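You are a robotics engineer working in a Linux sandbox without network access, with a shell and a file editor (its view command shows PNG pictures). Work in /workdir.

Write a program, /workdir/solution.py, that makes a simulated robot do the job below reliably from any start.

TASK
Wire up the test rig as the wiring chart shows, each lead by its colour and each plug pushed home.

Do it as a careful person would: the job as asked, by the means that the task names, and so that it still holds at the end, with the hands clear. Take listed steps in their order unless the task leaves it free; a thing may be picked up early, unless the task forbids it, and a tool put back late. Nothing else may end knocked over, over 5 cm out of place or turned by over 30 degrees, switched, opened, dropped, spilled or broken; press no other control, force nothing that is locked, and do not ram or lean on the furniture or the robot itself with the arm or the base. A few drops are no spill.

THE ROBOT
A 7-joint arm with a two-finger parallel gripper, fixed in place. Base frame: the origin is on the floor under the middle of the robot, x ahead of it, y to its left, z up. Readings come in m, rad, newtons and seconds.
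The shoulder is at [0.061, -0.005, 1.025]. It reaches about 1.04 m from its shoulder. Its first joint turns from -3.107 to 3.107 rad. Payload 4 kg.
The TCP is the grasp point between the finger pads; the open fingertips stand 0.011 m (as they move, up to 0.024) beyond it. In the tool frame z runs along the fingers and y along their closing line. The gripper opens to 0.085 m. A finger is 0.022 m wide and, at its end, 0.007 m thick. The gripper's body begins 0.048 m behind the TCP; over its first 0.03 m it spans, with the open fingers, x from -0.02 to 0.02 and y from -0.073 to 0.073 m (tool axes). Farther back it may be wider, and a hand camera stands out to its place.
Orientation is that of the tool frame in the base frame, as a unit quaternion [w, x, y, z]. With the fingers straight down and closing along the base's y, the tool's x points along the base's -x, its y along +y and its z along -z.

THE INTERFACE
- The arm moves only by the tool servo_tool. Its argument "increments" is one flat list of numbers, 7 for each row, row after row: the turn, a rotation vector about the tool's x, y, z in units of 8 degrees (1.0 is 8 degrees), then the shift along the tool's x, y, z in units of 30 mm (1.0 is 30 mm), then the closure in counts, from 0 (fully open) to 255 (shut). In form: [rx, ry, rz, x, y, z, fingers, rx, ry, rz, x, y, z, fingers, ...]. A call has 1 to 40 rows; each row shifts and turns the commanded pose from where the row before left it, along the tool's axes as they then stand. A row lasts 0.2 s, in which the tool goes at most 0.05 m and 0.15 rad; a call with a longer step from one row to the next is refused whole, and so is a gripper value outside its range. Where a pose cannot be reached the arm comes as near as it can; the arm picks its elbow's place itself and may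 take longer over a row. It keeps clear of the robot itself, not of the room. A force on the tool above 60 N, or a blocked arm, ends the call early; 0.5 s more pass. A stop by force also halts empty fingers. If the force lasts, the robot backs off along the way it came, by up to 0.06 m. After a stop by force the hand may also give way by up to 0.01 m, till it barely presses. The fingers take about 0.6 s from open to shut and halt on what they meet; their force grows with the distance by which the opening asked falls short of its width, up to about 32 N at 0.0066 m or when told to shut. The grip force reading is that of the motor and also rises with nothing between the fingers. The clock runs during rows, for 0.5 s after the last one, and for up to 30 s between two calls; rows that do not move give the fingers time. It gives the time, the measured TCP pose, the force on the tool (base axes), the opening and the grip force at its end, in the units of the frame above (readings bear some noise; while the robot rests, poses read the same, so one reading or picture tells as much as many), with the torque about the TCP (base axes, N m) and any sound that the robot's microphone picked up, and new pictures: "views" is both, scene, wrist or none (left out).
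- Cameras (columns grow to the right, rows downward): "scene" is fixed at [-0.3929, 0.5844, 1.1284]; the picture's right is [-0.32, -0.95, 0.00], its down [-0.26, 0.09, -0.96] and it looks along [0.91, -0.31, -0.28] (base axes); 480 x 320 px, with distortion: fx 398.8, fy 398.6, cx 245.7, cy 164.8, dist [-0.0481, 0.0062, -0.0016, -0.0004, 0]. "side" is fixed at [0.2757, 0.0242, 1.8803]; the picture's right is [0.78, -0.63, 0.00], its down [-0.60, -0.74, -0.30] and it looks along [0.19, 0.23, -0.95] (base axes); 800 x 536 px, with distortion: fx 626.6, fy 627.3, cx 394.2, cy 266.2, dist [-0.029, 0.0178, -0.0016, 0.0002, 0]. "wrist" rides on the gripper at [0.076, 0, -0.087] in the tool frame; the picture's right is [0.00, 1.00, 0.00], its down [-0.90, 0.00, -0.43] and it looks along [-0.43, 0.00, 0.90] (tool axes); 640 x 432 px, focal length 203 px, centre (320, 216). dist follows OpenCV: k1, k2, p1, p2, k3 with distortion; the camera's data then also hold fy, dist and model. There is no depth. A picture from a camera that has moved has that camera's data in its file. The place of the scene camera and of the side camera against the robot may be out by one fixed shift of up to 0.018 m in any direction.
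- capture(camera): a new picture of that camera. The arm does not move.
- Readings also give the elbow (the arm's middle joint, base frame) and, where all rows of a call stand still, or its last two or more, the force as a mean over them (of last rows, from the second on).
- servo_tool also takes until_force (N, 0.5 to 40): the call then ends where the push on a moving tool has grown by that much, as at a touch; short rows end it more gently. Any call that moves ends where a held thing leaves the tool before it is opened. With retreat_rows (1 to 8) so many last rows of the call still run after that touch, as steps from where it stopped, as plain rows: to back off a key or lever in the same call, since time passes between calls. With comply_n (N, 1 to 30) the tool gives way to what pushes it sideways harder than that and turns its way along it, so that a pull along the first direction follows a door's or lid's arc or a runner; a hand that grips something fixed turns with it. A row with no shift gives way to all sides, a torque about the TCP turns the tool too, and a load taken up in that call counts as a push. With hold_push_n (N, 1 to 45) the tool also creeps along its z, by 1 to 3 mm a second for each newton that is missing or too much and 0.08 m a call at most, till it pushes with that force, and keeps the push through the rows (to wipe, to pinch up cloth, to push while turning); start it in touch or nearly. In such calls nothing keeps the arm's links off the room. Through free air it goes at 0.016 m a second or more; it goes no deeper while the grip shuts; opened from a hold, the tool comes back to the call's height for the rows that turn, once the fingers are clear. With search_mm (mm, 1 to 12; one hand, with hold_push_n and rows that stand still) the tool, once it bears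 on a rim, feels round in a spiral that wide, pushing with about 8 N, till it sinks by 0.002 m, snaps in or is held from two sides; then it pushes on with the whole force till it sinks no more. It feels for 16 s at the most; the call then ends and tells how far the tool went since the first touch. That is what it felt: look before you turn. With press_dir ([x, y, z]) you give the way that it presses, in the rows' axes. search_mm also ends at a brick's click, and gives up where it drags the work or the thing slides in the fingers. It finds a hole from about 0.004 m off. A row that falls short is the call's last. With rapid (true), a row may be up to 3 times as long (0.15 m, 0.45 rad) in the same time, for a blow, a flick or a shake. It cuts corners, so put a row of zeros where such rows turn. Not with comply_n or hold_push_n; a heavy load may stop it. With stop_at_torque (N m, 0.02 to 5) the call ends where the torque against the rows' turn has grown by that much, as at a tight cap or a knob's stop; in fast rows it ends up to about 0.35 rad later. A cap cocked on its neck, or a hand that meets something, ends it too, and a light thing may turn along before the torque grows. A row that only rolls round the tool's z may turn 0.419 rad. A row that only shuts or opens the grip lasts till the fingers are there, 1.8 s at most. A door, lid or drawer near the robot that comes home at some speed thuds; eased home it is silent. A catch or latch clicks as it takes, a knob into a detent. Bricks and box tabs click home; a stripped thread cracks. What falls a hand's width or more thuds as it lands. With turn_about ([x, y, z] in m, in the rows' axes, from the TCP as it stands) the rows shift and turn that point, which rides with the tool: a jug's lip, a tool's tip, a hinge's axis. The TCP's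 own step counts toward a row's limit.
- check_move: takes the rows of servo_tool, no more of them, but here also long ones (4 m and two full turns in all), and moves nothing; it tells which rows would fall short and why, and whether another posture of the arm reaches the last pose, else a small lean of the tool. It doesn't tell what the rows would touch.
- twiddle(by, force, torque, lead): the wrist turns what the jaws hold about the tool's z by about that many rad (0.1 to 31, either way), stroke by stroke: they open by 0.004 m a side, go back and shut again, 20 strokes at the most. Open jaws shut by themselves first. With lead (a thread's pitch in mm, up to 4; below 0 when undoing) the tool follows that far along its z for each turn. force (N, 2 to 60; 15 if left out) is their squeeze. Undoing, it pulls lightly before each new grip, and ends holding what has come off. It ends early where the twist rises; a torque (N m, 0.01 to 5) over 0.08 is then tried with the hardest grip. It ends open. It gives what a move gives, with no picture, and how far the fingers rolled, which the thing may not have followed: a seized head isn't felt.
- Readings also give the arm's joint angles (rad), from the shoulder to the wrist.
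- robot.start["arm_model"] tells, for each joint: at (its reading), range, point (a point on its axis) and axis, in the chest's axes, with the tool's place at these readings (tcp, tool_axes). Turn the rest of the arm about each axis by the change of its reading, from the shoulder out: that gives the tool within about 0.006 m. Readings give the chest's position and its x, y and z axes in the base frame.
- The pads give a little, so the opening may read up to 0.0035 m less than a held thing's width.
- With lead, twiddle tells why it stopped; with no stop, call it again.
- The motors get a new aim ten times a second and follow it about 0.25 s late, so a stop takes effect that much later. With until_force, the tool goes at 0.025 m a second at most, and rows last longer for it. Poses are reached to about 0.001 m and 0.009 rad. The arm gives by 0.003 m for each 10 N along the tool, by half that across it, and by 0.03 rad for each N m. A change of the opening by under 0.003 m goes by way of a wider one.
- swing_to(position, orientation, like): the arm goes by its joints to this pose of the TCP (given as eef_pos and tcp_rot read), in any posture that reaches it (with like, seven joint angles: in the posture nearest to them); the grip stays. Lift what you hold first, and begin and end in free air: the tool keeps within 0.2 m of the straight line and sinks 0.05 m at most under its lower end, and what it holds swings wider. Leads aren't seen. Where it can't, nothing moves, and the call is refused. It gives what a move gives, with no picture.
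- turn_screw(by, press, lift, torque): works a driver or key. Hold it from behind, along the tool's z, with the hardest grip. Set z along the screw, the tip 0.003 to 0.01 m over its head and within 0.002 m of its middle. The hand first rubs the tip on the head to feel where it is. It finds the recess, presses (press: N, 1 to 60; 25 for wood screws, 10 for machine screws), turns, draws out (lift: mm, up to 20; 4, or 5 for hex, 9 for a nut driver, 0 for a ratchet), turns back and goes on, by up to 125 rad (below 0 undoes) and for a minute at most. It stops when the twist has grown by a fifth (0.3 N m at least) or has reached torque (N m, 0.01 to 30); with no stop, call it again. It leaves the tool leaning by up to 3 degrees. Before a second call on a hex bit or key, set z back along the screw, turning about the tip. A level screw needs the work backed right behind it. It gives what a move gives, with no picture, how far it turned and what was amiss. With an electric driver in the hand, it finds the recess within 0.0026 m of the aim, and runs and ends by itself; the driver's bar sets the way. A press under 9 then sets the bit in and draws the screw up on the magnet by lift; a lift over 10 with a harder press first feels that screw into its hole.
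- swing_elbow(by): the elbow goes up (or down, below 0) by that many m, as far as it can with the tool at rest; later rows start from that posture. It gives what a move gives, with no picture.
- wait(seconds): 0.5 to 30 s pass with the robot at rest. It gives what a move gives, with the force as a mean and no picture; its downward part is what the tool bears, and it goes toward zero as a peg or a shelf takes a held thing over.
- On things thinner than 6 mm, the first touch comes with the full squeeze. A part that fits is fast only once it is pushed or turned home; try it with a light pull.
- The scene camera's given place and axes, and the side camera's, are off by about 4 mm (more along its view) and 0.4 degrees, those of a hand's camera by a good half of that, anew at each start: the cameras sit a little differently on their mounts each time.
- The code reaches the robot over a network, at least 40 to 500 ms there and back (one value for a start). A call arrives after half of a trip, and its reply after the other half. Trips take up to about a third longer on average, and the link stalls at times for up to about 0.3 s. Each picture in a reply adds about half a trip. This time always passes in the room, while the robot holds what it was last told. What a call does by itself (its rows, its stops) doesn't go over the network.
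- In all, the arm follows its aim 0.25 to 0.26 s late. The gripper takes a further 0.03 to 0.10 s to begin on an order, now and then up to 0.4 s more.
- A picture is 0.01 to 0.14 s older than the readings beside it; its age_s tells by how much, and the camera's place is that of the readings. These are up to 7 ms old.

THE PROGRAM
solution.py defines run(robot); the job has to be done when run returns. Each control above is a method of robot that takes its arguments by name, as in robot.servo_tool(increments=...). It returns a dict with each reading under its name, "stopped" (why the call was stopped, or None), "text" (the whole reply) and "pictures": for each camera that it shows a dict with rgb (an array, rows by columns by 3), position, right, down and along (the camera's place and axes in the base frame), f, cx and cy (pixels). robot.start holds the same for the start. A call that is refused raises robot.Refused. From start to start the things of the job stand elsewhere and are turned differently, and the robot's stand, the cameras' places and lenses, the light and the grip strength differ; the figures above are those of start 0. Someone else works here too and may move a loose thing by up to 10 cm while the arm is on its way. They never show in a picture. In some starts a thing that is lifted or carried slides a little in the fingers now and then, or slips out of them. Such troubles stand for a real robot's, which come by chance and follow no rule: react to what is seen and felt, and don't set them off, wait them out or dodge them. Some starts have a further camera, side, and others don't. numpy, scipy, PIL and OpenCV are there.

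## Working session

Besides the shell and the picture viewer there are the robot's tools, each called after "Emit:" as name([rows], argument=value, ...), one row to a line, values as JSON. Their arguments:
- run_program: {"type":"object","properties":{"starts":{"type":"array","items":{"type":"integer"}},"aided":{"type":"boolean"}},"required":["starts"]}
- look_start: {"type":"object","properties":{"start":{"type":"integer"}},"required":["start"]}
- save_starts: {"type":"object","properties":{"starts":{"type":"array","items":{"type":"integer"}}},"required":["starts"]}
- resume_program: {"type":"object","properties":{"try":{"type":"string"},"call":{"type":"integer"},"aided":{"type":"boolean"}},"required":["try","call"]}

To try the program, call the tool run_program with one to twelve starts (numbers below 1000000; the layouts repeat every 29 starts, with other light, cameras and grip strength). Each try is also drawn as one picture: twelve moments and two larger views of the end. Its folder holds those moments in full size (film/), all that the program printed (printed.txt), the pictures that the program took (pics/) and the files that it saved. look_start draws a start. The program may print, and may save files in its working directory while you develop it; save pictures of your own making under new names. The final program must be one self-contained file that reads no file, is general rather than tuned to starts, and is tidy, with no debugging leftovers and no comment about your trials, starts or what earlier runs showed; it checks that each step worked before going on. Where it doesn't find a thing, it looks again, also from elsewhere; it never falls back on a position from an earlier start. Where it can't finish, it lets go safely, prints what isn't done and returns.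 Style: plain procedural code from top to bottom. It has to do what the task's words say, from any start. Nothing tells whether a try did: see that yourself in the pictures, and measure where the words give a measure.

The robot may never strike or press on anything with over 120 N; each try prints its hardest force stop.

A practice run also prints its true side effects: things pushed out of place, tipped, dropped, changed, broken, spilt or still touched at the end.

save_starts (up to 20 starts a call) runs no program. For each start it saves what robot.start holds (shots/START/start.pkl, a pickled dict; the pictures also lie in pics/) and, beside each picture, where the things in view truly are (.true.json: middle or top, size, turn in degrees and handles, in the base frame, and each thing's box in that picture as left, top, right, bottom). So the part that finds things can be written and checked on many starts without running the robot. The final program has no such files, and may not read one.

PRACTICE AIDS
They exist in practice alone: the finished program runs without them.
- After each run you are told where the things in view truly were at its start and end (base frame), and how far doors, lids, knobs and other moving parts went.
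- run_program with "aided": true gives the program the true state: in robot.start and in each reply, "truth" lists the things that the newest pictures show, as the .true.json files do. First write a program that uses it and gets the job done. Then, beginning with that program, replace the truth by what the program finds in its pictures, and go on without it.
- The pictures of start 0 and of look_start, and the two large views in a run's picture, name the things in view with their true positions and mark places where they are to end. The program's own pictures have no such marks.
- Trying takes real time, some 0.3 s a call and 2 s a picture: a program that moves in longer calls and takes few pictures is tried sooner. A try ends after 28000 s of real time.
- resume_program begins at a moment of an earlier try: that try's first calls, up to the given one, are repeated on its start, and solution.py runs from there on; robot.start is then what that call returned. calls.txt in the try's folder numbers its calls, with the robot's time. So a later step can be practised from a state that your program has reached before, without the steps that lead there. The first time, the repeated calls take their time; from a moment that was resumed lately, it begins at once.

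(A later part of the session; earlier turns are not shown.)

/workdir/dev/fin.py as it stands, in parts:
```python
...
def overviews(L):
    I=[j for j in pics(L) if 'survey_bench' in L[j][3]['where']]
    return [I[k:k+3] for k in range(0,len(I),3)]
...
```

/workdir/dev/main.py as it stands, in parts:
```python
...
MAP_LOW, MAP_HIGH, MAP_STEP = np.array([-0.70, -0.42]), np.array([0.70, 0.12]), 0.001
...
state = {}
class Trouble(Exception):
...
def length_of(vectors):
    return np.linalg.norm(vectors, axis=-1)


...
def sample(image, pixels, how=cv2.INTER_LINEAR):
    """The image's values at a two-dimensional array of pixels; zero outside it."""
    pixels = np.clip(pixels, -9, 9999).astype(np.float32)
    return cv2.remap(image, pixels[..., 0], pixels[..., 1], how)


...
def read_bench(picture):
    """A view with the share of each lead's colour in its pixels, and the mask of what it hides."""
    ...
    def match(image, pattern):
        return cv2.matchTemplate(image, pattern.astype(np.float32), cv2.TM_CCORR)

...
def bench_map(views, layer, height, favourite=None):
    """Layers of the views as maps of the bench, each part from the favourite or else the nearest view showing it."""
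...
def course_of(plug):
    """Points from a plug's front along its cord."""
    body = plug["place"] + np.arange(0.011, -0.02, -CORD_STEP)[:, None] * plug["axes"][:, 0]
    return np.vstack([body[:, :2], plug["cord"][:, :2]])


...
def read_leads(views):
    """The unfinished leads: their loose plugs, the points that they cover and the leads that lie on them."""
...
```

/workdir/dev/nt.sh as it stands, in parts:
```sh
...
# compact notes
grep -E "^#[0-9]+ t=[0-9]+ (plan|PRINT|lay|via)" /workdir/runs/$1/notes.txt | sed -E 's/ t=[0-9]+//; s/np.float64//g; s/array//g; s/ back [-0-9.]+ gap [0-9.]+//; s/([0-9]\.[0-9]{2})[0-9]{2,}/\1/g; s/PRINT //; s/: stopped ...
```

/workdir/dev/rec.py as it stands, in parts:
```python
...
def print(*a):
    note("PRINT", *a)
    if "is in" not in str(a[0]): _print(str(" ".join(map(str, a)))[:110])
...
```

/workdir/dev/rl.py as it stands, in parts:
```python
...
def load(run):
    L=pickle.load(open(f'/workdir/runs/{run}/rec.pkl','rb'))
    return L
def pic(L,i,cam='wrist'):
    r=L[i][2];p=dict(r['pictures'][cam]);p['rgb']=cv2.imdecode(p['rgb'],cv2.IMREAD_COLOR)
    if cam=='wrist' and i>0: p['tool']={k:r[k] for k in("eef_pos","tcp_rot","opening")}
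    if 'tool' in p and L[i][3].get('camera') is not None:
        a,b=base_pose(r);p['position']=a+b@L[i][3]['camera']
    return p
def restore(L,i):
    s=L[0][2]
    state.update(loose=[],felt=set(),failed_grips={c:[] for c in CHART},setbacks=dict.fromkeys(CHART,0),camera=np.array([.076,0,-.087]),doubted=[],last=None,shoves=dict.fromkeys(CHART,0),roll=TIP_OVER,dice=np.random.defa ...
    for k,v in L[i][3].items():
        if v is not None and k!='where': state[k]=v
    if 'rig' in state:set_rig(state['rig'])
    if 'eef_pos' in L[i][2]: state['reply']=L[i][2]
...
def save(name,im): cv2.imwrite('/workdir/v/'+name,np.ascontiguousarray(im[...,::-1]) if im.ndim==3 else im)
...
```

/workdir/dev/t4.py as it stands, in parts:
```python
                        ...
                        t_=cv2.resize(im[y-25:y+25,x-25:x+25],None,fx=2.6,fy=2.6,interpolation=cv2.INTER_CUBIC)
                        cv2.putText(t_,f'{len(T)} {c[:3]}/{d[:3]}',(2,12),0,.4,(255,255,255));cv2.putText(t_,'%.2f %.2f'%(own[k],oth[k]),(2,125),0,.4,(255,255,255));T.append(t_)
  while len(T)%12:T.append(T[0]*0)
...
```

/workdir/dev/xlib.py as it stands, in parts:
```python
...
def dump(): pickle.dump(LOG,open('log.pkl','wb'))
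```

```bash
cd /workdir; grep -nE "^#(1[7-9][0-9]|2[0-9][0-9]) " runs/022_start352/notes.txt | cut -d: -f2- | sed -E 's/np.float64//g; s/array//g; s/([0-9]\.[0-9]{3})[0-9]{2,}/\1/g; s/  +/ /g' | grep -v " seat " | cut -c1-200; cat dev/fin.py; cat dev/k5.py | head -50; sed -n 215,290p runs/022_start352/calls.txt | cut -c1-160
```

```text
#174 t=510 leads red:2; black:2; yellow:2;
#174 t=510 plugging black 1.5197
#176 t=521 measure black [-0.131 -0.241 0.006] 0.0894 free [ -0.051 -0.64 -2.62 -16.029 4.729 0.967] 0.0698 raised False
#176 t=521 plan black 5 [-0.131 -0.241 0.006] yaw -117 tow 0.0 tilt 24 back 0.0 gap 7.0 lift 1.5 cost 0.0 DIRECT
#180 t=530 grip black opening 0.0182 off [ 0.009 -0.569 0.913] force [ 0.014 -0.014 0. ]
#183 t=546 held black [ 2.214 0.284 -0.002] 0.0035
#186 t=554 push [0.0045, 0.0047, 0.0014] heard snap out 0.3881 [ 0.112 -8.372 2.24 ]
#187 t=557 firm 0.4363 None [-0. -0.99 -0.5 ]
#189 t=560 pulled 0.4897 [-0.778 1.344 1.6 ]
#190 t=562 home 0.44 [0.424 0.141 0.3 ]
#190 t=562 PRINT the black plug is in CONTROLLER USB
#195 t=576 leads red:2 <black; black:1; yellow:2;
#196 t=584 plan black 3 [-0.176 -0.17 0.002] yaw 92 tow 0.073 flip 180 tilt 13 back 0.0 gap 7.0 lift 1.5 cost 14.1343 STAGE
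#201 t=594 grip black opening 0.003 off [-0.033 1.14 0.661] force [-0.233 -0.007 0.07 ]
#201 t=594 lay at (([ 0.04 , -0.175, 0.002]), 0.0, 0.0) cost 3.7458 1
#211 t=628 leads red:2; black:1 <yellow !yellow; yellow:2;
#213 t=640 measure yellow [ 0.087 -0.195 0.007] 0.0433 free [-0.095 -0.179 -0.622 -5.388 1.209 -0.076] 0.0396 raised False
#213 t=640 plan yellow 6 [ 0.087 -0.195 0.007] yaw 93 tow 0.0 tilt 24 back 0.0 gap 7.0 lift 5.5 cost 3.4706 SHOVE for black
#220 t=653 grip yellow opening 0.016 off [ 0.92 -0.289 -0.035] force [-0.177 0.007 0.96 ]
#220 t=653 lay at (([ 0.08 , -0.265, 0.007]), (0.221), 0.0) cost 3.942 3
#222 t=659 PRINT trouble with the yellow lead: the lead is caught: stopped in row 2: the force on the tool changed by as much as was asked; the commanded pose now lies on the row's line, as far along 
#234 t=698 approach close
#242 t=715 PRINT the plug in CONTROLLER USB has come out
#245 t=725 leads red:2; black:2 !black; yellow:2 !black;
#247 t=735 measure black [-0.002 -0.02 0.006] 0.1244 free [-1.022 0.593 7.668 7.41 35.425 -4.114] 0.0731 raised True
#247 t=735 plan black 3 [-0.002 -0.021 0.014] yaw 16 tow 0.0 tilt 46 swivel -10 back 4.0 gap 7.0 lift 5.5 cost 15.2149 SHOVE for black
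#247 t=735 approach close
#252 t=747 grip black opening 0.0176 off [-2.386 -0.658 0.295] force [-2.27 -0.374 0.53 ]
#252 t=747 lay at (([-0.3 , -0.235, 0.006]), (1.318), 0.0) cost 8.158 3
#262 t=785 leads red:2 <black !black; black:2; yellow:2;
#262 t=785 plugging black 0.6597
#264 t=796 measure black [-0.296 -0.233 0.006] 0.0614 free [-0.633 -0.24 -7.717 2.839 1.797 -0.011] 0.0269 raised False
#264 t=796 plan black 3 [-0.296 -0.233 0.006] yaw 85 tow 0.0 tilt 24 back 0.0 gap 7.0 lift 1.5 cost 0.083 DIRECT
#268 t=806 grip black opening 0.0178 off [-0.533 1.077 1.213] force [-0.325 0.297 0.55 ]
#271 t=822 held black [ 0.38 0.109 -0.002] 0.0018
#276 t=832 push [0.0047, 0.0047, 0.0015] heard snap out 0.8133 [ 0.062 -8.62 2.19 ]
#277 t=835 firm 0.9022 None [-0.071 -1.626 -0.4 ]
#279 t=838 pulled 0.9292 [ 0.495 -0.636 0.7 ]
#280 t=840 home 0.8771 [-0.212 0.636 -0.7 ]
#280 t=840 PRINT the black plug is in CAMERA USB
#283 t=847 PRINT trouble while looking: stopped in row 7: the arm was blocked (arm near the robot's body); the commanded pose is now the measured one
#294 t=877 leads red:2; black:1 <red !red; yellow:2;
#296 t=887 measure red [-0.267 -0.166 0.007] 0.0 free [-0.019 -0.15 -0.56 -3.938 2.736 -0.16 ] 0.0 raised False
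#296 t=887 plan red 0 [-0.267 -0.166 0.007] yaw 79 tow 0.0 tilt 24 back 0.0 gap 7.0 lift 1.5 cost 0.07 SHOVE for black
from rl import *
def omap(L,idx,h=0.008):
    restore(L,idx[0]);state['seated']=set()
    views=[read_bench(pic(L,j)) for j in idx]
    for v in views: v['hidden']=v['hand']
    maps,seen=bench_map(views,lambda v:{k:v['rgb'][...,k] for k in range(3)},h)
    im=np.stack([maps[k] for k in range(3)],-1).astype('u1')
    return np.ascontiguousarray(im[::-1][90:440,200:1200])
def overviews(L):
    I=[j for j in pics(L) if 'survey_bench' in L[j][3]['where']]
    return [I[k:k+3] for k in range(0,len(I),3)]
if __name__=='__main__':
    tiles=[]
    for a in sys.argv[1:]:
        run,_,ks=a.partition(':');L=load(run);O=overviews(L)
        for k in (ks.split(',') if ks else ['-1']):
            k=int(k);o=O[k] if k<0 else [x for x in O if x[0]<=k][-1]
            im=cv2.resize(omap(L,o),None,fx=.8,fy=.8,interpolation=cv2.INTER_AREA)
            cv2.putText(im,f'{run} #{o[0]}',(2,272),0,.5,(255,255,255));tiles.append(im)
    if len(tiles)%2:tiles.append(tiles[0]*0)
    save('a.png',np.vstack([np.hstack(tiles[k:k+2]) for k in range(0,len(tiles),2)]))
"""offline planner check: run:idx ..."""
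from fin import *
import time
M.note=lambda *a:print('  ',*a) if a[0]=='plugging' else None
T=[]
for a in sys.argv[1:]:
    run,_,ks=a.partition(':');L=load(run);O=overviews(L)
    for k in ks.split(','):
        o=[x for x in O if x[0]<=int(k)][-1]
        im=omap(L,o);restore(L,o[-1]);views=[read_bench(pic(L,j)) for j in o]
        t=time.time();leads=read_leads(views);state["loose"]=[p for l in leads.values() for p in l["plugs"]];plan=plan_next(views,leads);print(run,o[0],state['last'],plan and plan['shove'],show(plan),'%.1fs'%(time.time()-t))
        f=lambda p:(int(p[0]*1000+500),int(30-p[1]*1000))
        for l in read_leads(views).values():
            for p in l['points']: cv2.circle(im,f(p),1,(0,255,255),-1)
        if plan:
            h=plan['hold'];cv2.circle(im,f(h['place']),14,(255,255,255),1)
            if plan['shove'] or not plan['direct']:
                p,ax,_=plan['pose'];held={'place':ax.T@(h['place']-p),'axes':ax.T@h['axes']}
                t=time.time();spot,turn,roll=choose_laying(plan,held,clutter_maps(views,h['colour'],plan['plug']),(0.,))
                cv2.arrowedLine(im,f(h['place']),f(spot),(255,255,255),1,tipLength=.05)
                fe=drag(plan['harm'],h['place'][None,:2],h['far_end'][None],spot[None,:2],(LEAD_LENGTH-h['tow'],)*2)[1][0];cv2.line(im,f(spot),f(fe),(0,255,0),1)
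            elif h['anchor'] is None:
                g=socket_place(h['socket'])[:2]-(0,.06);fe=drag(plan['harm'],h['place'][None,:2],h['far_end'][None],g[None],(LEAD_LENGTH,CORD_LENGTH))[1][0];cv2.line(im,f(g),f(fe),(255,0,255),1)
        im=cv2.resize(im,None,fx=.55,fy=.55,interpolation=cv2.INTER_AREA);cv2.putText(im,f'{run[4:]} #{o[0]} for {state["last"]}',(2,186),0,.45,(255,255,255));T.append(im)
while len(T)%3:T.append(T[0]*0)
save('a.png',np.vstack([np.hstack(T[k:k+3]) for k in range(0,len(T),3)]))
215 643.9 s servo_tool
216 645.3 s servo_tool
217 646.7 s servo_tool
218 649.0 s servo_tool
219 651.2 s servo_tool
220 653.1 s servo_tool
221 656.9 s servo_tool
222 659.1 s servo_tool
223 660.2 s servo_tool
224 664.7 s servo_tool
225 666.8 s servo_tool
226 673.2 s servo_tool
227 677.3 s servo_tool
228 679.8 s servo_tool
229 682.1 s servo_tool
230 684.5 s servo_tool
231 686.9 s servo_tool
232 689.3 s servo_tool
233 691.6 s servo_tool
234 698.1 s servo_tool
235 701.7 s servo_tool
236 703.1 s servo_tool
237 704.4 s servo_tool
238 705.7 s servo_tool
239 709.2 s servo_tool
240 711.3 s servo_tool
241 713.1 s servo_tool
242 715.4 s servo_tool
243 718.2 s servo_tool
244 721.4 s servo_tool
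245 724.6 s servo_tool
246 732.2 s servo_tool
247 734.8 s servo_tool
248 739.4 s servo_tool
249 740.7 s servo_tool
250 743.1 s servo_tool
251 745.2 s servo_tool
252 747.1 s servo_tool
253 751.5 s servo_tool
254 765.4 s servo_tool
255 768.6 s servo_tool
256 770.3 s servo_tool
257 772.0 s servo_tool
258 773.8 s servo_tool
259 775.4 s servo_tool
260 779.0 s servo_tool
261 782.2 s servo_tool
262 785.4 s servo_tool
263 793.4 s servo_tool
264 796.0 s servo_tool
265 799.0 s servo_tool
266 801.4 s servo_tool
267 803.6 s servo_tool
268 805.5 s servo_tool
269 809.1 s servo_tool
270 820.3 s servo_tool
271 821.9 s servo_tool
272 824.4 s servo_tool
273 825.7 s servo_tool
274 827.1 s servo_tool
275 828.4 s servo_tool
276 832.5 s servo_tool
277 835.1 s servo_tool
278 836.3 s servo_tool
279 838.4 s servo_tool
280 840.4 s servo_tool
281 842.1 s servo_tool
282 844.5 s servo_tool
283 847.3 s servo_tool
284 848.9 s servo_tool
285 851.0 s servo_tool
286 853.4 s servo_tool
287 855.8 s servo_tool
288 858.1 s servo_tool
289 860.5 s servo_tool
290 862.9 s servo_tool
```

```bash
cd /workdir/dev; python3 fin.py 022_start352:174,195,211,245,262,294 2>&1 | tail -3
```

```text
(no output)
```

View /workdir/v/a.png

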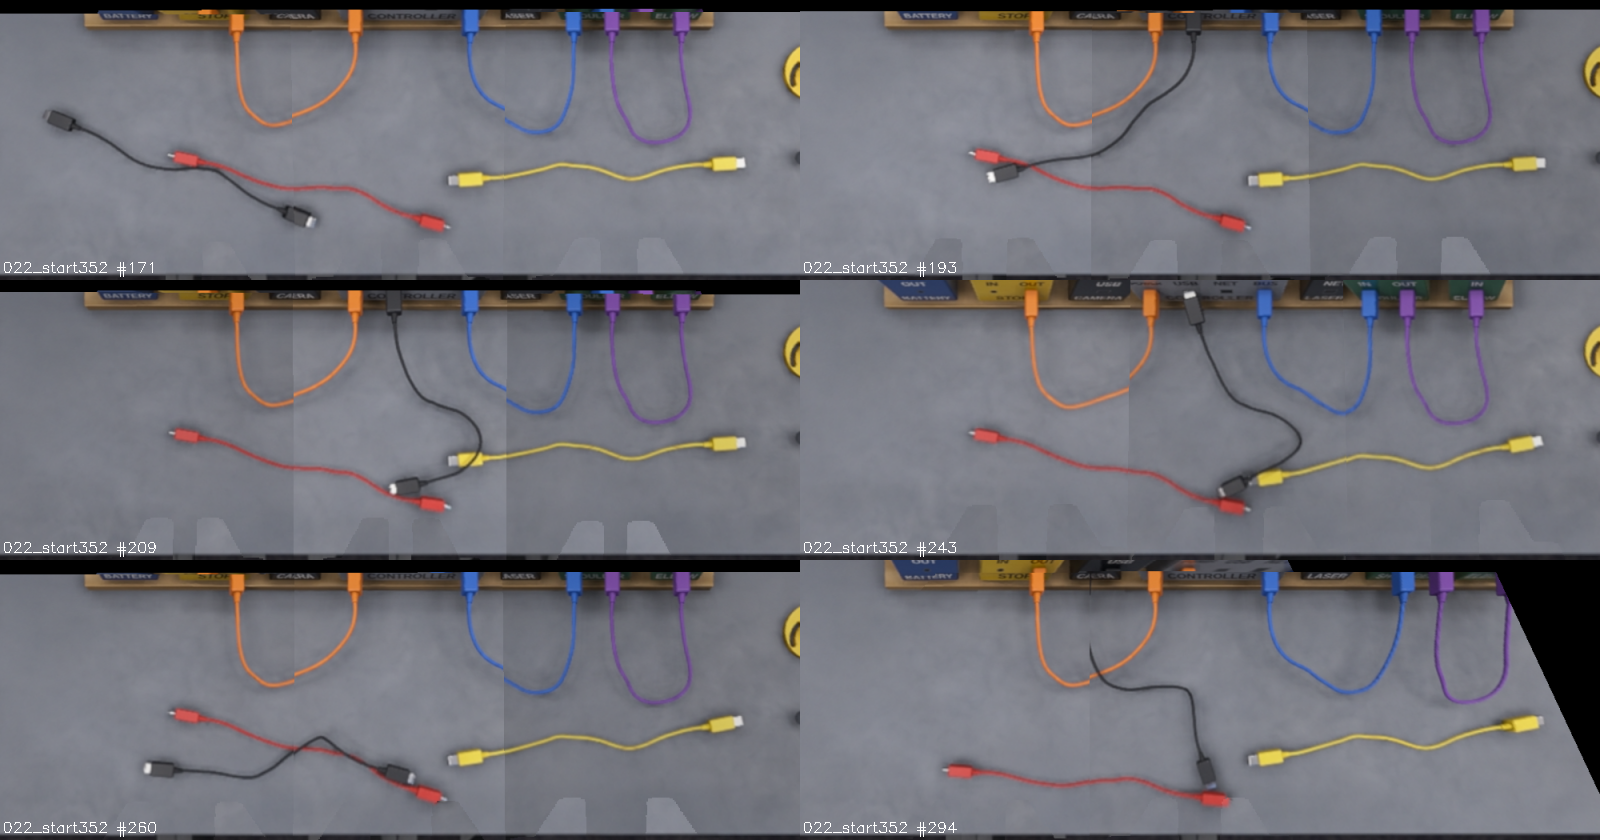

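```bash
cd /workdir/dev; cat rl.py; cat > j1.py <<'E'
from rl import *
L=load('022_start352')
for j in list(range(243,296)):
    r=L[j][2]
    if isinstance(r,dict) and 'joint angles' in r: print(j,L[j][0],np.round(r['joint angles'],2),np.round(r['elbow'],2),np.round(r['eef_pos'],2),(r.get('stopped') or '')[:40],L[j][3]['where'][-3:] if isinstance(L[j][3]['where'],list) else L[j][3]['where'][-60:])
E
python3 j1.py; grep -h "blocked" ../runs/0*/printed.txt | cut -c1-120 | sort | uniq -c; grep -c "black:[0-9] <" ../runs/0{15,16,17,19,21,22}*/notes.txt | grep -v ":0"
```

```text
import pickle,cv2,numpy as np,sys
import main as M
from main import *
np.set_printoptions(precision=3,suppress=True,linewidth=170)
def load(run):
    L=pickle.load(open(f'/workdir/runs/{run}/rec.pkl','rb'))
    return L
def pic(L,i,cam='wrist'):
    r=L[i][2];p=dict(r['pictures'][cam]);p['rgb']=cv2.imdecode(p['rgb'],cv2.IMREAD_COLOR)
    if cam=='wrist' and i>0: p['tool']={k:r[k] for k in("eef_pos","tcp_rot","opening")}
    if 'tool' in p and L[i][3].get('camera') is not None:
        a,b=base_pose(r);p['position']=a+b@L[i][3]['camera']
    return p
def restore(L,i):
    s=L[0][2]
    state.update(loose=[],felt=set(),failed_grips={c:[] for c in CHART},setbacks=dict.fromkeys(CHART,0),camera=np.array([.076,0,-.087]),doubted=[],last=None,shoves=dict.fromkeys(CHART,0),roll=TIP_OVER,dice=np.random.default_rng(1),reply=s,grip=0,yaw=0.,mount=np.zeros(6),seated=set(),socket_x=np.array([x for _,x in SOCKETS]),grey=np.full(3,128.),base_shoulder=np.array(s["chest position"])+(s['arm_model']["point"][0][0],0,0))
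    for k,v in L[i][3].items():
        if v is not None and k!='where': state[k]=v
    if 'rig' in state:set_rig(state['rig'])
    if 'eef_pos' in L[i][2]: state['reply']=L[i][2]
def pics(L): return [i for i,l in enumerate(L) if i>0 and 'wrist' in l[2].get('pictures',{})]
def save(name,im): cv2.imwrite('/workdir/v/'+name,np.ascontiguousarray(im[...,::-1]) if im.ndim==3 else im)
def edge(im,mask,col):
    m=mask.astype('u1');im[(m>0)&(cv2.erode(m,np.ones((3,3)))==0)]=col

M.note=lambda *a:print(*a)
def show(p):
    if p is None: return None
    h=p['hold'];return (h['colour'],h['socket'],h['place'].round(3),round(h['yaw']/DEG),round(h['tow'],3),{k:round(p[k]/DEG) for k in("flip","tilt","roll","swivel")},{k:round(float(p[k]),4) for k in("back","gap","lift","direct","cost")})
243 servo_tool [ 0.87  0.3  -0.26  1.74  0.14  0.99 -0.4 ] [0.14 0.09 1.43] [0.28 0.38 0.98]  ['approach', 'move', 'servo']
244 servo_tool [ 0.28  0.32 -0.15  1.71 -0.01  0.99  0.38] [0.19 0.03 1.43] [0.47 0.19 0.98]  ['approach', 'move', 'servo']
245 servo_tool [-0.1   0.68 -0.09  1.1  -0.05  1.26  0.83] [ 0.32 -0.03  1.35] [0.66 0.   0.98]  ['approach', 'move', 'servo']
246 servo_tool [-0.13  0.69 -0.71  2.05 -0.39  0.1   1.24] [ 0.32 -0.04  1.36] [0.48 0.31 0.86]  ['approach', 'move', 'servo']
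247 servo_tool [-0.02  0.88 -0.59  1.84 -0.38  0.12  1.3 ] [ 0.38 -0.01  1.29] [0.54 0.33 0.8 ]  ['approach', 'move', 'servo']
248 servo_tool [ 0.7   0.81  0.22  1.49 -0.33  0.7   0.56] [0.3  0.19 1.31] [0.55 0.34 0.81]  ['approach', 'move', 'servo']
249 servo_tool [ 0.7   0.8   0.22  1.48 -0.33  0.71  0.56] [0.3  0.19 1.31] [0.55 0.34 0.81]  ['settle', 'move', 'servo']
250 servo_tool [ 0.68  0.85  0.19  1.5  -0.34  0.64  0.58] [0.31 0.2  1.3 ] [0.55 0.34 0.78]  ['take_hold', 'move', 'servo']
251 servo_tool [ 0.68  0.85  0.19  1.51 -0.34  0.63  0.58] [0.31 0.2  1.3 ] [0.55 0.34 0.78]  ['take_hold', 'move', 'servo']
252 servo_tool [ 0.68  0.85  0.19  1.5  -0.34  0.65  0.58] [0.31 0.2  1.3 ] [0.55 0.34 0.78]  ['take_hold', 'set_grip', 'servo']
253 servo_tool [ 0.69  0.67  0.22  1.68 -0.34  0.65  0.6 ] [0.27 0.16 1.35] [0.51 0.3  0.83]  ['carry', 'move', 'servo']
254 servo_tool [ 0.92  0.52 -0.22  2.01 -0.12  0.55  1.19] [0.19 0.16 1.39] [0.2  0.39 0.84]  ['carry', 'move', 'servo']
255 servo_tool [ 0.96  0.65 -0.22  2.04 -0.1   0.38  1.17] [0.21 0.21 1.36] [0.2  0.4  0.78]  ['carry', 'move', 'servo']
256 servo_tool [ 0.96  0.66 -0.22  2.05 -0.11  0.34  1.17] [0.21 0.21 1.36] [0.19 0.4  0.77]  ['lay_down', 'move', 'servo']
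257 servo_tool [ 0.96  0.66 -0.22  2.05 -0.11  0.34  1.17] [0.21 0.21 1.36] [0.19 0.4  0.77]  ['lay_down', 'set_grip', 'servo']
258 servo_tool [ 0.93  0.59 -0.24  2.04 -0.1   0.43  1.17] [0.2  0.18 1.38] [0.2  0.39 0.8 ]  ['lay_down', 'move', 'servo']
259 servo_tool [ 0.94  0.38 -0.22  1.93 -0.13  0.74  1.14] [0.16 0.12 1.42] [0.2  0.39 0.9 ]  ['lay_down', 'move', 'servo']
260 servo_tool [ 1.35  0.3   0.17  1.84  0.01  0.88 -0.41] [0.09 0.12 1.42] [0.22 0.39 0.95]  ['approach', 'move', 'servo']
261 servo_tool [ 0.75  0.25  0.33  1.91 -0.17  0.87  0.46] [0.14 0.07 1.43] [0.41 0.2  0.95]  ['approach', 'move', 'servo']
262 servo_tool [ 0.18  0.58  0.37  1.41 -0.35  1.12  1.05] [0.29 0.04 1.38] [0.61 0.01 0.95]  ['approach', 'move', 'servo']
263 servo_tool [ 0.58  0.4  -0.32  2.24 -0.62  0.52  1.94] [0.2  0.08 1.41] [0.19 0.33 0.86]  ['approach', 'move', 'servo']
264 servo_tool [ 0.7   0.64 -0.3   2.09 -0.61  0.39  1.89] [0.25 0.16 1.36] [0.2  0.39 0.8 ]  ['approach', 'move', 'servo']
265 servo_tool [ 0.7   0.65 -0.31  2.1  -0.61  0.38  1.89] [0.25 0.16 1.36] [0.2  0.39 0.8 ]  ['approach', 'move', 'servo']
266 servo_tool [ 0.65  0.73 -0.37  2.11 -0.63  0.28  1.95] [0.29 0.17 1.34] [0.2  0.39 0.77]  ['take_hold', 'move', 'servo']
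267 servo_tool [ 0.67  0.74 -0.36  2.1  -0.62  0.3   1.93] [0.28 0.17 1.34] [0.2  0.39 0.77]  ['take_hold', 'move', 'servo']
268 servo_tool [ 0.67  0.74 -0.36  2.1  -0.62  0.3   1.93] [0.28 0.17 1.34] [0.2  0.39 0.77]  ['take_hold', 'set_grip', 'servo']
269 servo_tool [ 0.73  0.56 -0.26  2.07 -0.59  0.5   1.83] [0.23 0.14 1.39] [0.2  0.39 0.83]  ['carry', 'move', 'servo']
270 servo_tool [ 1.07  0.69  0.34  1.91 -0.94  0.23  0.82] [0.19 0.23 1.35] [0.44 0.41 0.8 ]  ['carry', 'move', 'servo']
271 servo_tool [ 1.06  0.69  0.33  1.91 -0.93  0.24  0.82] [0.19 0.23 1.35] [0.44 0.41 0.8 ]  ['plug_in', 'move', 'servo']
272 servo_tool [ 1.1   0.72  0.4   1.85 -0.9   0.29  0.76] [0.2  0.25 1.34] [0.45 0.42 0.8 ]  ['plug_in', 'move', 'servo']
273 servo_tool [ 1.09  0.72  0.38  1.84 -0.91  0.28  0.77] [0.19 0.25 1.34] [0.45 0.42 0.81]  ['settle', 'move', 'servo']
274 servo_tool [ 1.11  0.73  0.41  1.83 -0.9   0.3   0.75] [0.19 0.25 1.34] [0.45 0.42 0.81]  ['settle', 'move', 'servo']
275 servo_tool [ 1.09  0.73  0.38  1.84 -0.91  0.28  0.77] [0.19 0.25 1.34] [0.45 0.42 0.81]  ['settle', 'move', 'servo']
276 servo_tool [ 1.15  0.77  0.5   1.74 -0.82  0.44  0.65] [0.19 0.27 1.33] [0.46 0.43 0.81] stopped in row 5: it sank and bears agai ['plug_in', 'push_home', 'servo']
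277 servo_tool [ 1.15  0.77  0.51  1.73 -0.81  0.46  0.64] [0.19 0.27 1.32] [0.46 0.43 0.81] stopped in row 9: the force on the tool  ['push_home', 'move', 'servo']
278 servo_tool [ 1.15  0.77  0.5   1.74 -0.82  0.44  0.65] [0.18 0.26 1.32] [0.46 0.43 0.81]  ['plug_in', 'push_home', 'servo']
279 servo_tool [ 1.14  0.77  0.49  1.74 -0.82  0.44  0.65] [0.19 0.26 1.32] [0.46 0.43 0.81] stopped in row 6: the force on the tool  ['push_home', 'move', 'servo']
280 servo_tool [ 1.14  0.77  0.49  1.74 -0.82  0.44  0.65] [0.19 0.27 1.33] [0.46 0.43 0.81] stopped in row 5: the force on the tool  ['push_home', 'move', 'servo']
281 servo_tool [ 1.14  0.77  0.49  1.74 -0.82  0.44  0.65] [0.19 0.26 1.32] [0.46 0.43 0.81]  ['leave_socket', 'set_grip', 'servo']
282 servo_tool [ 1.3   0.56  0.71  1.75 -0.63  0.66  0.49] [0.13 0.22 1.38] [0.44 0.41 0.92]  ['leave_socket', 'move', 'servo']
283 servo_tool [ 1.72  0.35  0.72  1.87 -0.24  0.85 -0.12] [0.04 0.15 1.42] [0.25 0.39 0.95] stopped in row 7: the arm was blocked (a ['approach', 'move', 'servo']
284 servo_tool [ 1.73  0.33  0.73  1.85 -0.22  0.88 -0.13] [0.05 0.14 1.42] [0.25 0.4  0.96]  ['let_go', 'move', 'servo']
285 servo_tool [ 1.55  0.7   0.51  1.66 -0.39  0.72 -0.1 ] [0.07 0.27 1.35] [0.26 0.5  0.84]  ['approach', 'move', 'servo']
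286 servo_tool [ 1.33  0.63  0.48  1.79 -0.42  0.64  0.15] [0.13 0.24 1.37] [0.34 0.42 0.84]  ['approach', 'move', 'servo']
287 servo_tool [ 1.06  0.6   0.42  1.83 -0.42  0.61  0.38] [0.18 0.21 1.37] [0.41 0.35 0.84]  ['approach', 'move', 'servo']
288 servo_tool [ 0.8   0.62  0.38  1.78 -0.45  0.65  0.62] [0.24 0.17 1.36] [0.49 0.28 0.84]  ['approach', 'move', 'servo']
289 servo_tool [ 0.55  0.68  0.34  1.64 -0.45  0.74  0.81] [0.29 0.13 1.35] [0.57 0.2  0.84]  ['approach', 'move', 'servo']
290 servo_tool [ 0.35  0.79  0.35  1.42 -0.46  0.88  0.95] [0.34 0.1  1.32] [0.64 0.13 0.84]  ['approach', 'move', 'servo']
291 servo_tool [ 0.17  0.93  0.33  1.11 -0.45  1.06  1.02] [0.39 0.05 1.27] [0.72 0.05 0.84]  ['approach', 'move', 'servo']
292 servo_tool [ 0.26  0.56  0.4   1.41 -0.35  1.14  1.  ] [0.28 0.05 1.38] [0.6  0.04 0.96]  ['approach', 'move', 'servo']
293 servo_tool [ 0.84  0.26  0.37  1.85 -0.17  0.92  0.39] [0.14 0.08 1.43] [0.41 0.23 0.97]  ['approach', 'move', 'servo']
294 servo_tool [ 1.44  0.34  0.26  1.74 -0.03  0.95 -0.4 ] [0.08 0.14 1.42] [0.22 0.42 0.97]  ['approach', 'move', 'servo']
295 servo_tool [ 0.37  0.53 -0.54  2.08 -0.3   0.52  1.6 ] [0.26 0.07 1.39] [0.25 0.35 0.86]  ['approach', 'move', 'servo']
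      1 purple lead in hand: the lead is caught: stopped in row 19: the arm was blocked (forearm on something outside)
      1 trouble while looking: stopped in row 7: the arm was blocked (arm near the robot's body); the commanded pose i
../runs/015_start207/notes.txt:7
../runs/015_start208/notes.txt:7
../runs/015_start209/notes.txt:3
../runs/015_start211/notes.txt:10
../runs/016_start232/notes.txt:1
../runs/016_start247/notes.txt:3
../runs/016_start249/notes.txt:1
../runs/017_start237/notes.txt:5
../runs/017_start247/notes.txt:2
../runs/017_start256/notes.txt:4
../runs/019_start290/notes.txt:1
../runs/019_start295/notes.txt:5
../runs/019_start298/notes.txt:9
../runs/022_start314/notes.txt:4
../runs/022_start352/notes.txt:2
```

```bash
cd /workdir; ls runs/022_start352/film | head -20; python3 -c "
from PIL import Image
im=Image.open('runs/022_start352/film.png');print(im.size);im.save('v/a.png')"
```

```text
00_0s.png
01_40s.png
02_97s.png
03_142s.png
04_203s.png
05_325s.png
06_454s.png
07_702s.png
08_820s.png
09_961s.png
10_1194s.png
11_1329s.png
(1280, 1000)
```

View /workdir/v/a.png

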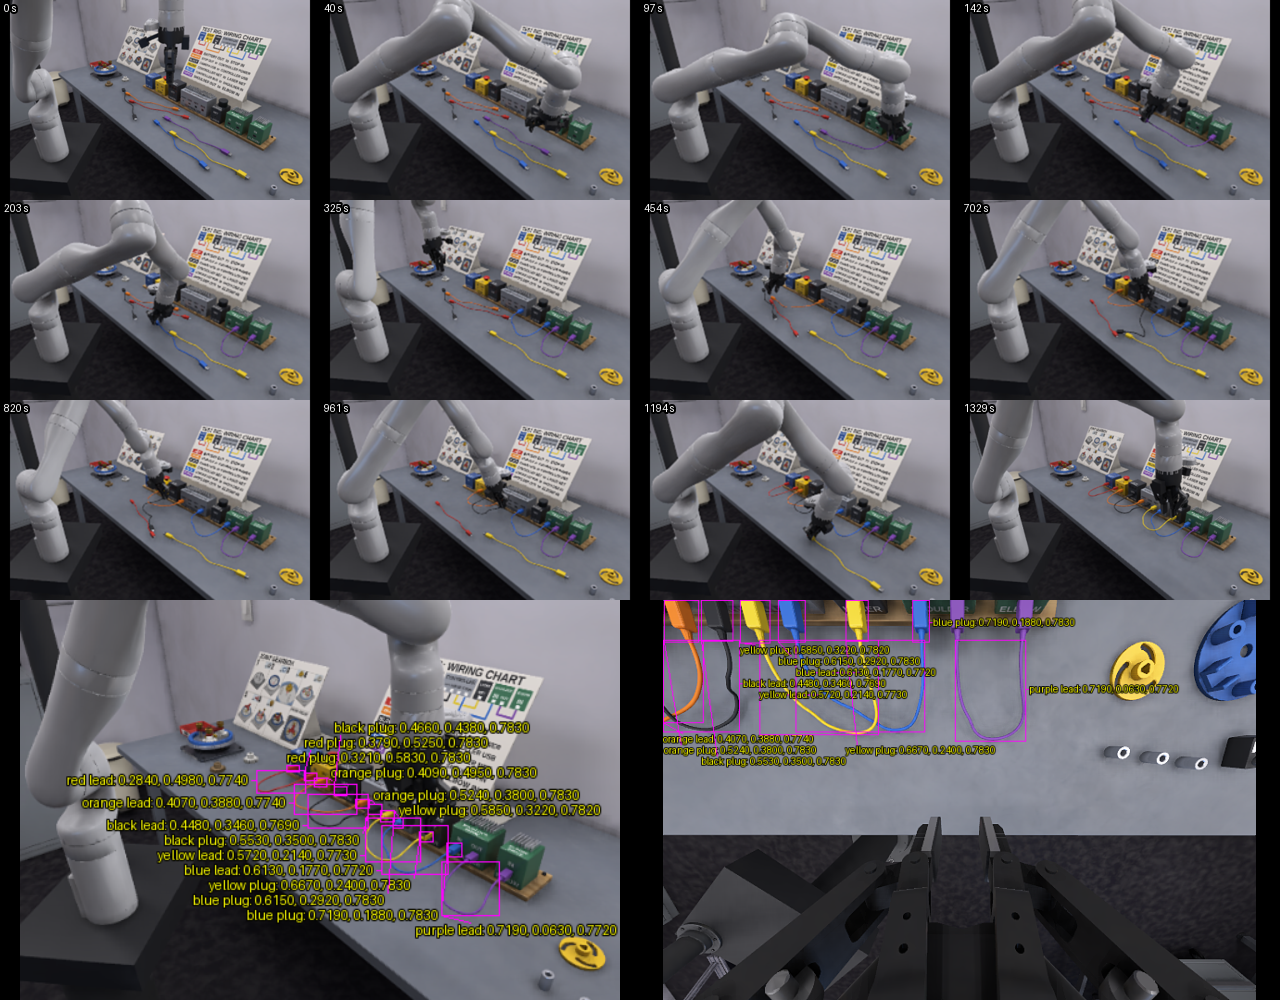

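```bash
cd /workdir/dev; cat > j2.py <<'E'
from rl import *
import glob,os
for d in sorted(glob.glob('../runs/02[12]_*')):
    run=os.path.basename(d);L=load(run)
    J=[(j,l[2]['joint angles'],l[2]['elbow']) for j,l in enumerate(L) if isinstance(l[2],dict) and 'joint angles' in l[2]]
    Q=np.array([q for _,q,_ in J]);E=np.array([e for _,_,e in J]);I=np.array([j for j,_,_ in J])
    big=I[abs(Q[:,2])>.5]
    print(run,'q1max %.2f q3 %.2f..%.2f q6min %.2f'%(Q[:,0].max(),Q[:,2].min(),Q[:,2].max(),Q[:,5].min()),'elbow xmin',E[E[:,0].argmin()].round(2),'n>.5',len(big),big[:3],'swings',sum(l[0]=='swing_to' for l in L), 'side' in L[0][2]['pictures'], np.round(L[0][2]['pictures']['scene']['position'],2),np.round(L[0][2]['pictures']['side']['position'],2) if 'side' in L[0][2]['pictures'] else '')
E
python3 j2.py; cat res.py; python3 -c "
from PIL import Image
import glob
f=sorted(glob.glob('/workdir/runs/022_start352/film/*'));a=Image.open(f[0]);b=Image.open(f[5]);print(a.size)
im=Image.new('RGB',(a.width*2,a.height));im.paste(a,(0,0));im.paste(b,(a.width,0));im.save('/workdir/v/a.png')"
```

```text
021_start301 q1max 1.82 q3 -1.16..1.14 q6min -0.99 elbow xmin [-0.    0.27  1.34] n>.5 124 [10 11 12] swings 7 True [-0.39  0.55  1.32] [0.33 0.59 2.19]
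021_start302 q1max 1.75 q3 -1.05..1.07 q6min -0.99 elbow xmin [0.01 0.33 1.27] n>.5 170 [ 0 10 13] swings 10 True [ 0.8  -0.61  1.12] [0.44 0.04 1.87]
021_start303 q1max 1.99 q3 -2.19..2.57 q6min -2.05 elbow xmin [ 0.01 -0.3   1.32] n>.5 117 [4 5 6] swings 11 True [0.16 0.65 1.3 ] [ 0.12 -0.27  1.8 ]
021_start304 q1max 2.29 q3 -1.68..1.96 q6min -1.45 elbow xmin [-0.18  0.29  1.22] n>.5 167 [ 0  3 10] swings 14 True [ 0.75 -0.56  1.24] [0.13 0.19 1.8 ]
021_start306 q1max 1.90 q3 -1.93..1.10 q6min -1.80 elbow xmin [-0.02  0.25  1.36] n>.5 137 [0 5 6] swings 13 True [-0.32  0.45  1.3 ] [ 0.57 -0.15  1.78]
021_start307 q1max 2.21 q3 -1.25..1.43 q6min -0.14 elbow xmin [-0.17  0.33  1.16] n>.5 139 [0 3 5] swings 13 True [ 0.36 -0.59  1.15] [0.04 0.21 1.8 ]
021_start308 q1max 1.84 q3 -2.10..1.97 q6min -1.48 elbow xmin [-0.02 -0.35  1.24] n>.5 197 [5 6 7] swings 12 True [0.02 0.74 1.3 ] [0.26 0.05 1.86]
021_start309 q1max 2.22 q3 -2.19..2.60 q6min -2.05 elbow xmin [-0.01 -0.34  1.27] n>.5 136 [0 4 6] swings 11 True [0.13 0.63 1.09] [ 0.38 -0.46  1.84]
021_start310 q1max 1.89 q3 -0.95..1.14 q6min -0.98 elbow xmin [0.04 0.35 1.26] n>.5 112 [ 0  5 17] swings 6 True [-0.27  0.67  1.24] [ 0.51 -0.3   2.11]
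021_start311 q1max 2.38 q3 -1.42..1.94 q6min -0.94 elbow xmin [-0.18  0.28  1.22] n>.5 159 [ 0 10 11] swings 12 True [ 0.66 -0.57  1.14] [0.01 0.26 2.17]
021_start312 q1max 1.83 q3 -2.19..1.28 q6min -2.05 elbow xmin [0.04 0.27 1.35] n>.5 145 [5 6 7] swings 9 True [ 0.8  -0.6   1.26] [ 0.31 -0.03  1.81]
021_start313 q1max 1.83 q3 -2.18..1.61 q6min -2.04 elbow xmin [-0.01  0.35  1.25] n>.5 144 [0 5 6] swings 9 True [ 0.72 -0.67  1.24] [ 0.52 -0.07  1.83]
022_start314 q1max 1.90 q3 -0.98..1.19 q6min -1.04 elbow xmin [-0.05  0.34  1.25] n>.5 126 [ 0 10 11] swings 9 True [ 0.96 -0.45  1.21] [0.36 0.17 1.89]
022_start315 q1max 1.69 q3 -1.14..1.06 q6min -0.96 elbow xmin [0.05 0.13 1.43] n>.5 139 [ 5  8 10] swings 5 True [-0.28  0.55  1.21] [ 0.38 -0.11  1.78]
022_start316 q1max 1.71 q3 -2.19..2.20 q6min -2.05 elbow xmin [-0.   -0.31  1.31] n>.5 147 [0 5 6] swings 15 True [ 0.09 -1.35  1.44] [ 0.1  -0.46  1.79]
022_start317 q1max 1.95 q3 -1.03..1.19 q6min -1.05 elbow xmin [-0.03  0.32  1.28] n>.5 138 [0 5 6] swings 10 True [-0.69  0.77  1.25] [ 0.31 -0.17  1.8 ]
022_start318 q1max 2.24 q3 -1.27..1.79 q6min -1.00 elbow xmin [-0.16  0.3   1.23] n>.5 144 [ 0 10 11] swings 7 True [-0.52  0.43  1.21] [0.07 0.43 1.81]
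022_start323 q1max 1.80 q3 -1.19..1.17 q6min -1.02 elbow xmin [-0.01  0.34  1.27] n>.5 173 [10 25 26] swings 9 True [ 0.49 -0.92  1.44] [0.26 0.08 1.83]
022_start334 q1max 1.13 q3 -0.97..1.16 q6min -1.01 elbow xmin [ 0.1  -0.35  1.25] n>.5 136 [10 11 12] swings 9 True [-0.06  0.59  1.26] [0.29 0.07 1.85]
022_start336 q1max 2.33 q3 -1.29..2.02 q6min -0.99 elbow xmin [-0.2   0.29  1.19] n>.5 179 [10 11 12] swings 8 True [ 0.53 -0.53  1.28] [0.35 0.02 1.81]
022_start352 q1max 1.79 q3 -1.27..1.17 q6min -1.00 elbow xmin [-0.01  0.34  1.27] n>.5 205 [ 0 10 24] swings 7 True [ 0.52 -0.6   1.31] [-0.05  0.35  2.11]
022_start363 q1max 1.18 q3 -0.93..1.23 q6min -1.05 elbow xmin [ 0.1  -0.35  1.26] n>.5 152 [ 0 10 11] swings 10 True [ 0.14 -0.91  1.26] [ 0.17 -0.27  1.81]
022_start365 q1max 2.22 q3 -1.30..1.39 q6min -0.14 elbow xmin [-0.17  0.32  1.17] n>.5 186 [0 3 5] swings 13 True [ 0.59 -0.52  1.25] [0.02 0.16 1.79]
022_start394 q1max 2.33 q3 -1.29..2.06 q6min -0.99 elbow xmin [-0.2   0.29  1.19] n>.5 180 [10 11 12] swings 10 True [-0.54  0.52  1.08] [ 0.46 -0.18  2.1 ]
"""usage: res.py run call [exp.py] -> solution.py that resumes with the recorded state"""
import sys,pickle,base64
from rl import *
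run,call=sys.argv[1],int(sys.argv[2]);L=load(run)
off=L[0][3].get('offset',0)
snap={k:v for k,v in L[call-off+1][3].items() if k!='where' and v is not None}
snap['base_shoulder']=L[0][3]['base_shoulder'] if 'base_shoulder' in L[0][3] else np.array(L[0][2]["chest position"])+(L[0][2]['arm_model']["point"][0][0],0,0)
src=open('main.py').read()
src+='''

import pickle as _p, base64 as _b
def _resume(robot):
    robot.start["pictures"] = {"wrist": {"position": np.zeros(3)}}
    robot.start.setdefault("arm_model", {"point": [[0, 0, 0]]})
    state.update(fresh_state(robot))
    state.update(_p.loads(_b.b64decode(%r)))
    set_rig(state["rig"])
    state["log"][0][3].update(offset=%d, base_shoulder=state["base_shoulder"])
''' % (base64.b64encode(pickle.dumps(snap)),call)
src+=open(sys.argv[3]).read() if len(sys.argv)>3 else 'def experiment():\n    wire_up()\n'
src+='''
def run(robot):
    _resume(robot)
    experiment()
'''
open('../solution.py','w').write(src+open('rec.py').read())
(640, 400)
```

View /workdir/v/a.png

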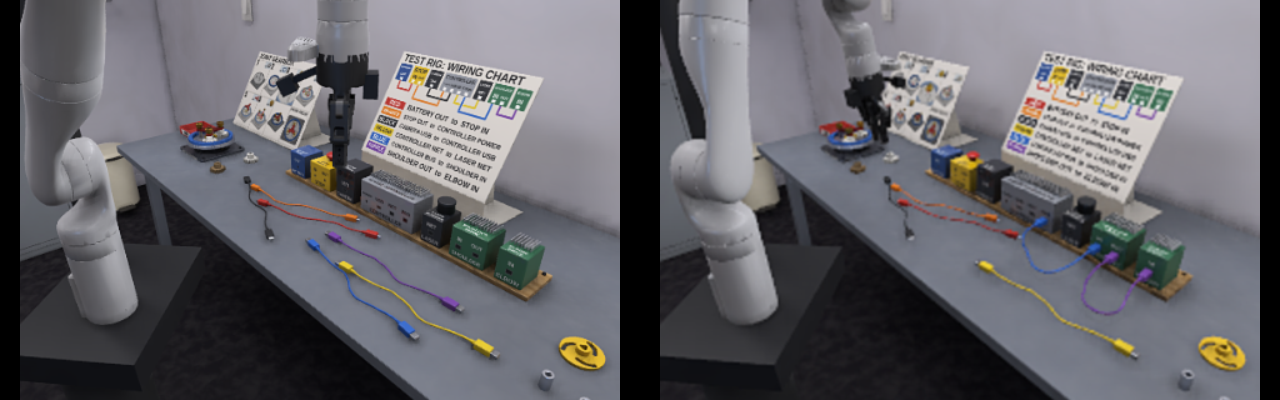

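```bash
cd /workdir/dev; cat > u1.py <<'E'
"""collect crossings where black is judged to be under another lead"""
from fin import *
import glob,os,re
M.note=lambda *a:None
out=[]
for d in sorted(glob.glob('../runs/01[5679]_*')+glob.glob('../runs/02[12]_*')):
    run=os.path.basename(d)
    if not os.path.exists(d+'/rec.pkl'): continue
    idx=[int(m.group(1)) for l in open(d+'/notes.txt') if (m:=re.match(r'#(\d+) t=\d+ leads',l)) and (re.search(r'black:\d[^;]*<',l) or '<black' in l)]
    if not idx: continue
    L=load(run);O=overviews(L)
    for k in idx:
        o=[x for x in O if x[0]<=k][-1]
        if len(o)<3: continue
        restore(L,o[-1]);P=[pic(L,j) for j in o]
        out.append((run,k,P,{a:b for a,b in state.items() if a not in('reply','robot')}))
    print(run,len(idx),flush=True)
pickle.dump(out,open('/tmp/cross.pkl','wb'));print(len(out))
E
time python3 u1.py | tail -40
```

```text
015_start207 10
015_start208 7
015_start209 3
015_start211 10
015_start216 3
016_start232 1
016_start247 29
016_start249 5
016_start252 1
017_start236 3
017_start237 5
017_start247 13
017_start256 4
017_start258 4
019_start290 1
019_start294 5
019_start295 5
019_start298 9
019_start305 9
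021_start303 3
022_start314 4
022_start316 3
022_start323 1
022_start334 9
022_start352 4
022_start363 9
160
real	0m8.466s
user	0m4.191s
sys	0m1.939s
```

```bash
cd /workdir/dev; cat > u2.py <<'E'
from fin import *
M.note=lambda *a:None
D=pickle.load(open('/tmp/cross.pkl','rb'))
res=[]
for run,k,P,st in D:
    state.update(st);views=[read_bench(p) for p in P]
    leads=read_leads(views)
    if 'black' not in leads: continue
    cs=[('black<'+o,o,g) for o,g in leads['black']['under'].items()]+[(c+'<black',c,l['under']['black']) for c,l in leads.items() if 'black' in l['under']]
    if not cs: continue
    maps,shown=bench_map(views,lambda v:{**v['share'],'value':v['value'],'peak':v['peak'],**{j:v['rgb'][...,j] for j in range(3)}},0.008)
    for name,o,g in cs:
        c=g[len(g)//2];x,y=np.round((c-MAP_LOW)/MAP_STEP).astype(int)
        crop={a:b[max(y-30,0):y+30,x-30:x+30] for a,b in maps.items()}
        res.append(dict(run=run,k=k,name=name,other=o,gaps=g,c=c,crop=crop,courses={cc:[course_of(p) for p in leads[cc]['plugs']] for cc in('black',o) if cc in leads},peak=maps['peak'].astype('f2'),value=maps['value'].astype('f2')))
pickle.dump(res,open('/tmp/cross2.pkl','wb'));print(len(res),sum(r['name'].startswith('black<') for r in res))
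E
time python3 u2.py
```

```text
bash:  9005 Killed                     python3 u2.py

real	3m57.260s
user	3m41.353s
sys	0m11.863s
```

```bash
cd /workdir/dev; sed -i "s/crop={a:b\[max(y-30,0):y+30,x-30:x+30\] for/crop={a:b[max(y-40,0):y+40,x-40:x+40].copy() for/; s/,peak=maps\['peak'\].astype('f2'),value=maps\['value'\].astype('f2'))/,xy=(x,y))/; s/^for run,k,P,st in D:/for run,k,P,st in D[::-1]:\n    if (run,k) and not any(t in run for t in ('015','016','017','019','02')): continue/" u2.py; time python3 u2.py
```

```text
161 56
real	6m21.488s
user	6m15.088s
sys	0m12.827s
```

```bash
cd /workdir/dev; cat > u3.py <<'E'
from rl import *
R=pickle.load(open('/tmp/cross2.pkl','rb'))
which=sys.argv[1]
def measure(r):
    pk=r['crop']['peak'];o=MAP_LOW+(np.array(r['xy'])-40)*MAP_STEP
    best=[]
    for course in r['courses']['black']:
        ways=np.diff(course,axis=0)[:,None]
        steps=course[:-1,None]+ways*np.linspace(0,1,6)[:,None]
        across=(ways/length_of(ways)[...,None])[...,::-1]*(1,-1)
        dark=np.min([sample(pk,((steps+across*off)-o)/MAP_STEP) for off in np.linspace(-.005,.005,11)],0)
        sel=length_of(steps-r['c'])<0.012
        ref=(length_of(steps-r['c'])<0.033)&~sel
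        if sel.any() and ref.any(): best.append((dark[sel].max(),np.median(dark[ref])))
    return max(best) if best else (0,0)
S=[r for r in R if r['name'].startswith('black<')==(which=='a')]
seen=set();T=[]
for r in S:
    key=(r['run'],r['name'],tuple(np.round(r['c']/0.015)))
    if key in seen: continue
    seen.add(key);m=measure(r)
    im=np.stack([r['crop'][j] for j in range(3)],-1).astype('u1')
    if im.shape[:2]!=(80,80): continue
    im=cv2.resize(im[::-1][10:70,10:70],None,fx=3,fy=3,interpolation=cv2.INTER_CUBIC)
    cv2.putText(im,f"{r['run'][1:3]}_{r['run'][9:]} {r['k']} {r['other'][:3]}",(2,12),0,.42,(255,255,255));cv2.putText(im,'%.2f %.2f'%m,(2,175),0,.45,(255,255,255))
    T.append((m[0],im))
T=[im for _,im in sorted(T,key=lambda t:t[0])]
while len(T)%9:T.append(T[0]*0)
save('a.png',np.vstack([np.hstack(T[k:k+9]) for k in range(0,len(T),9)]));print(len(T))
E
python3 u3.py a
```

```text
27
```

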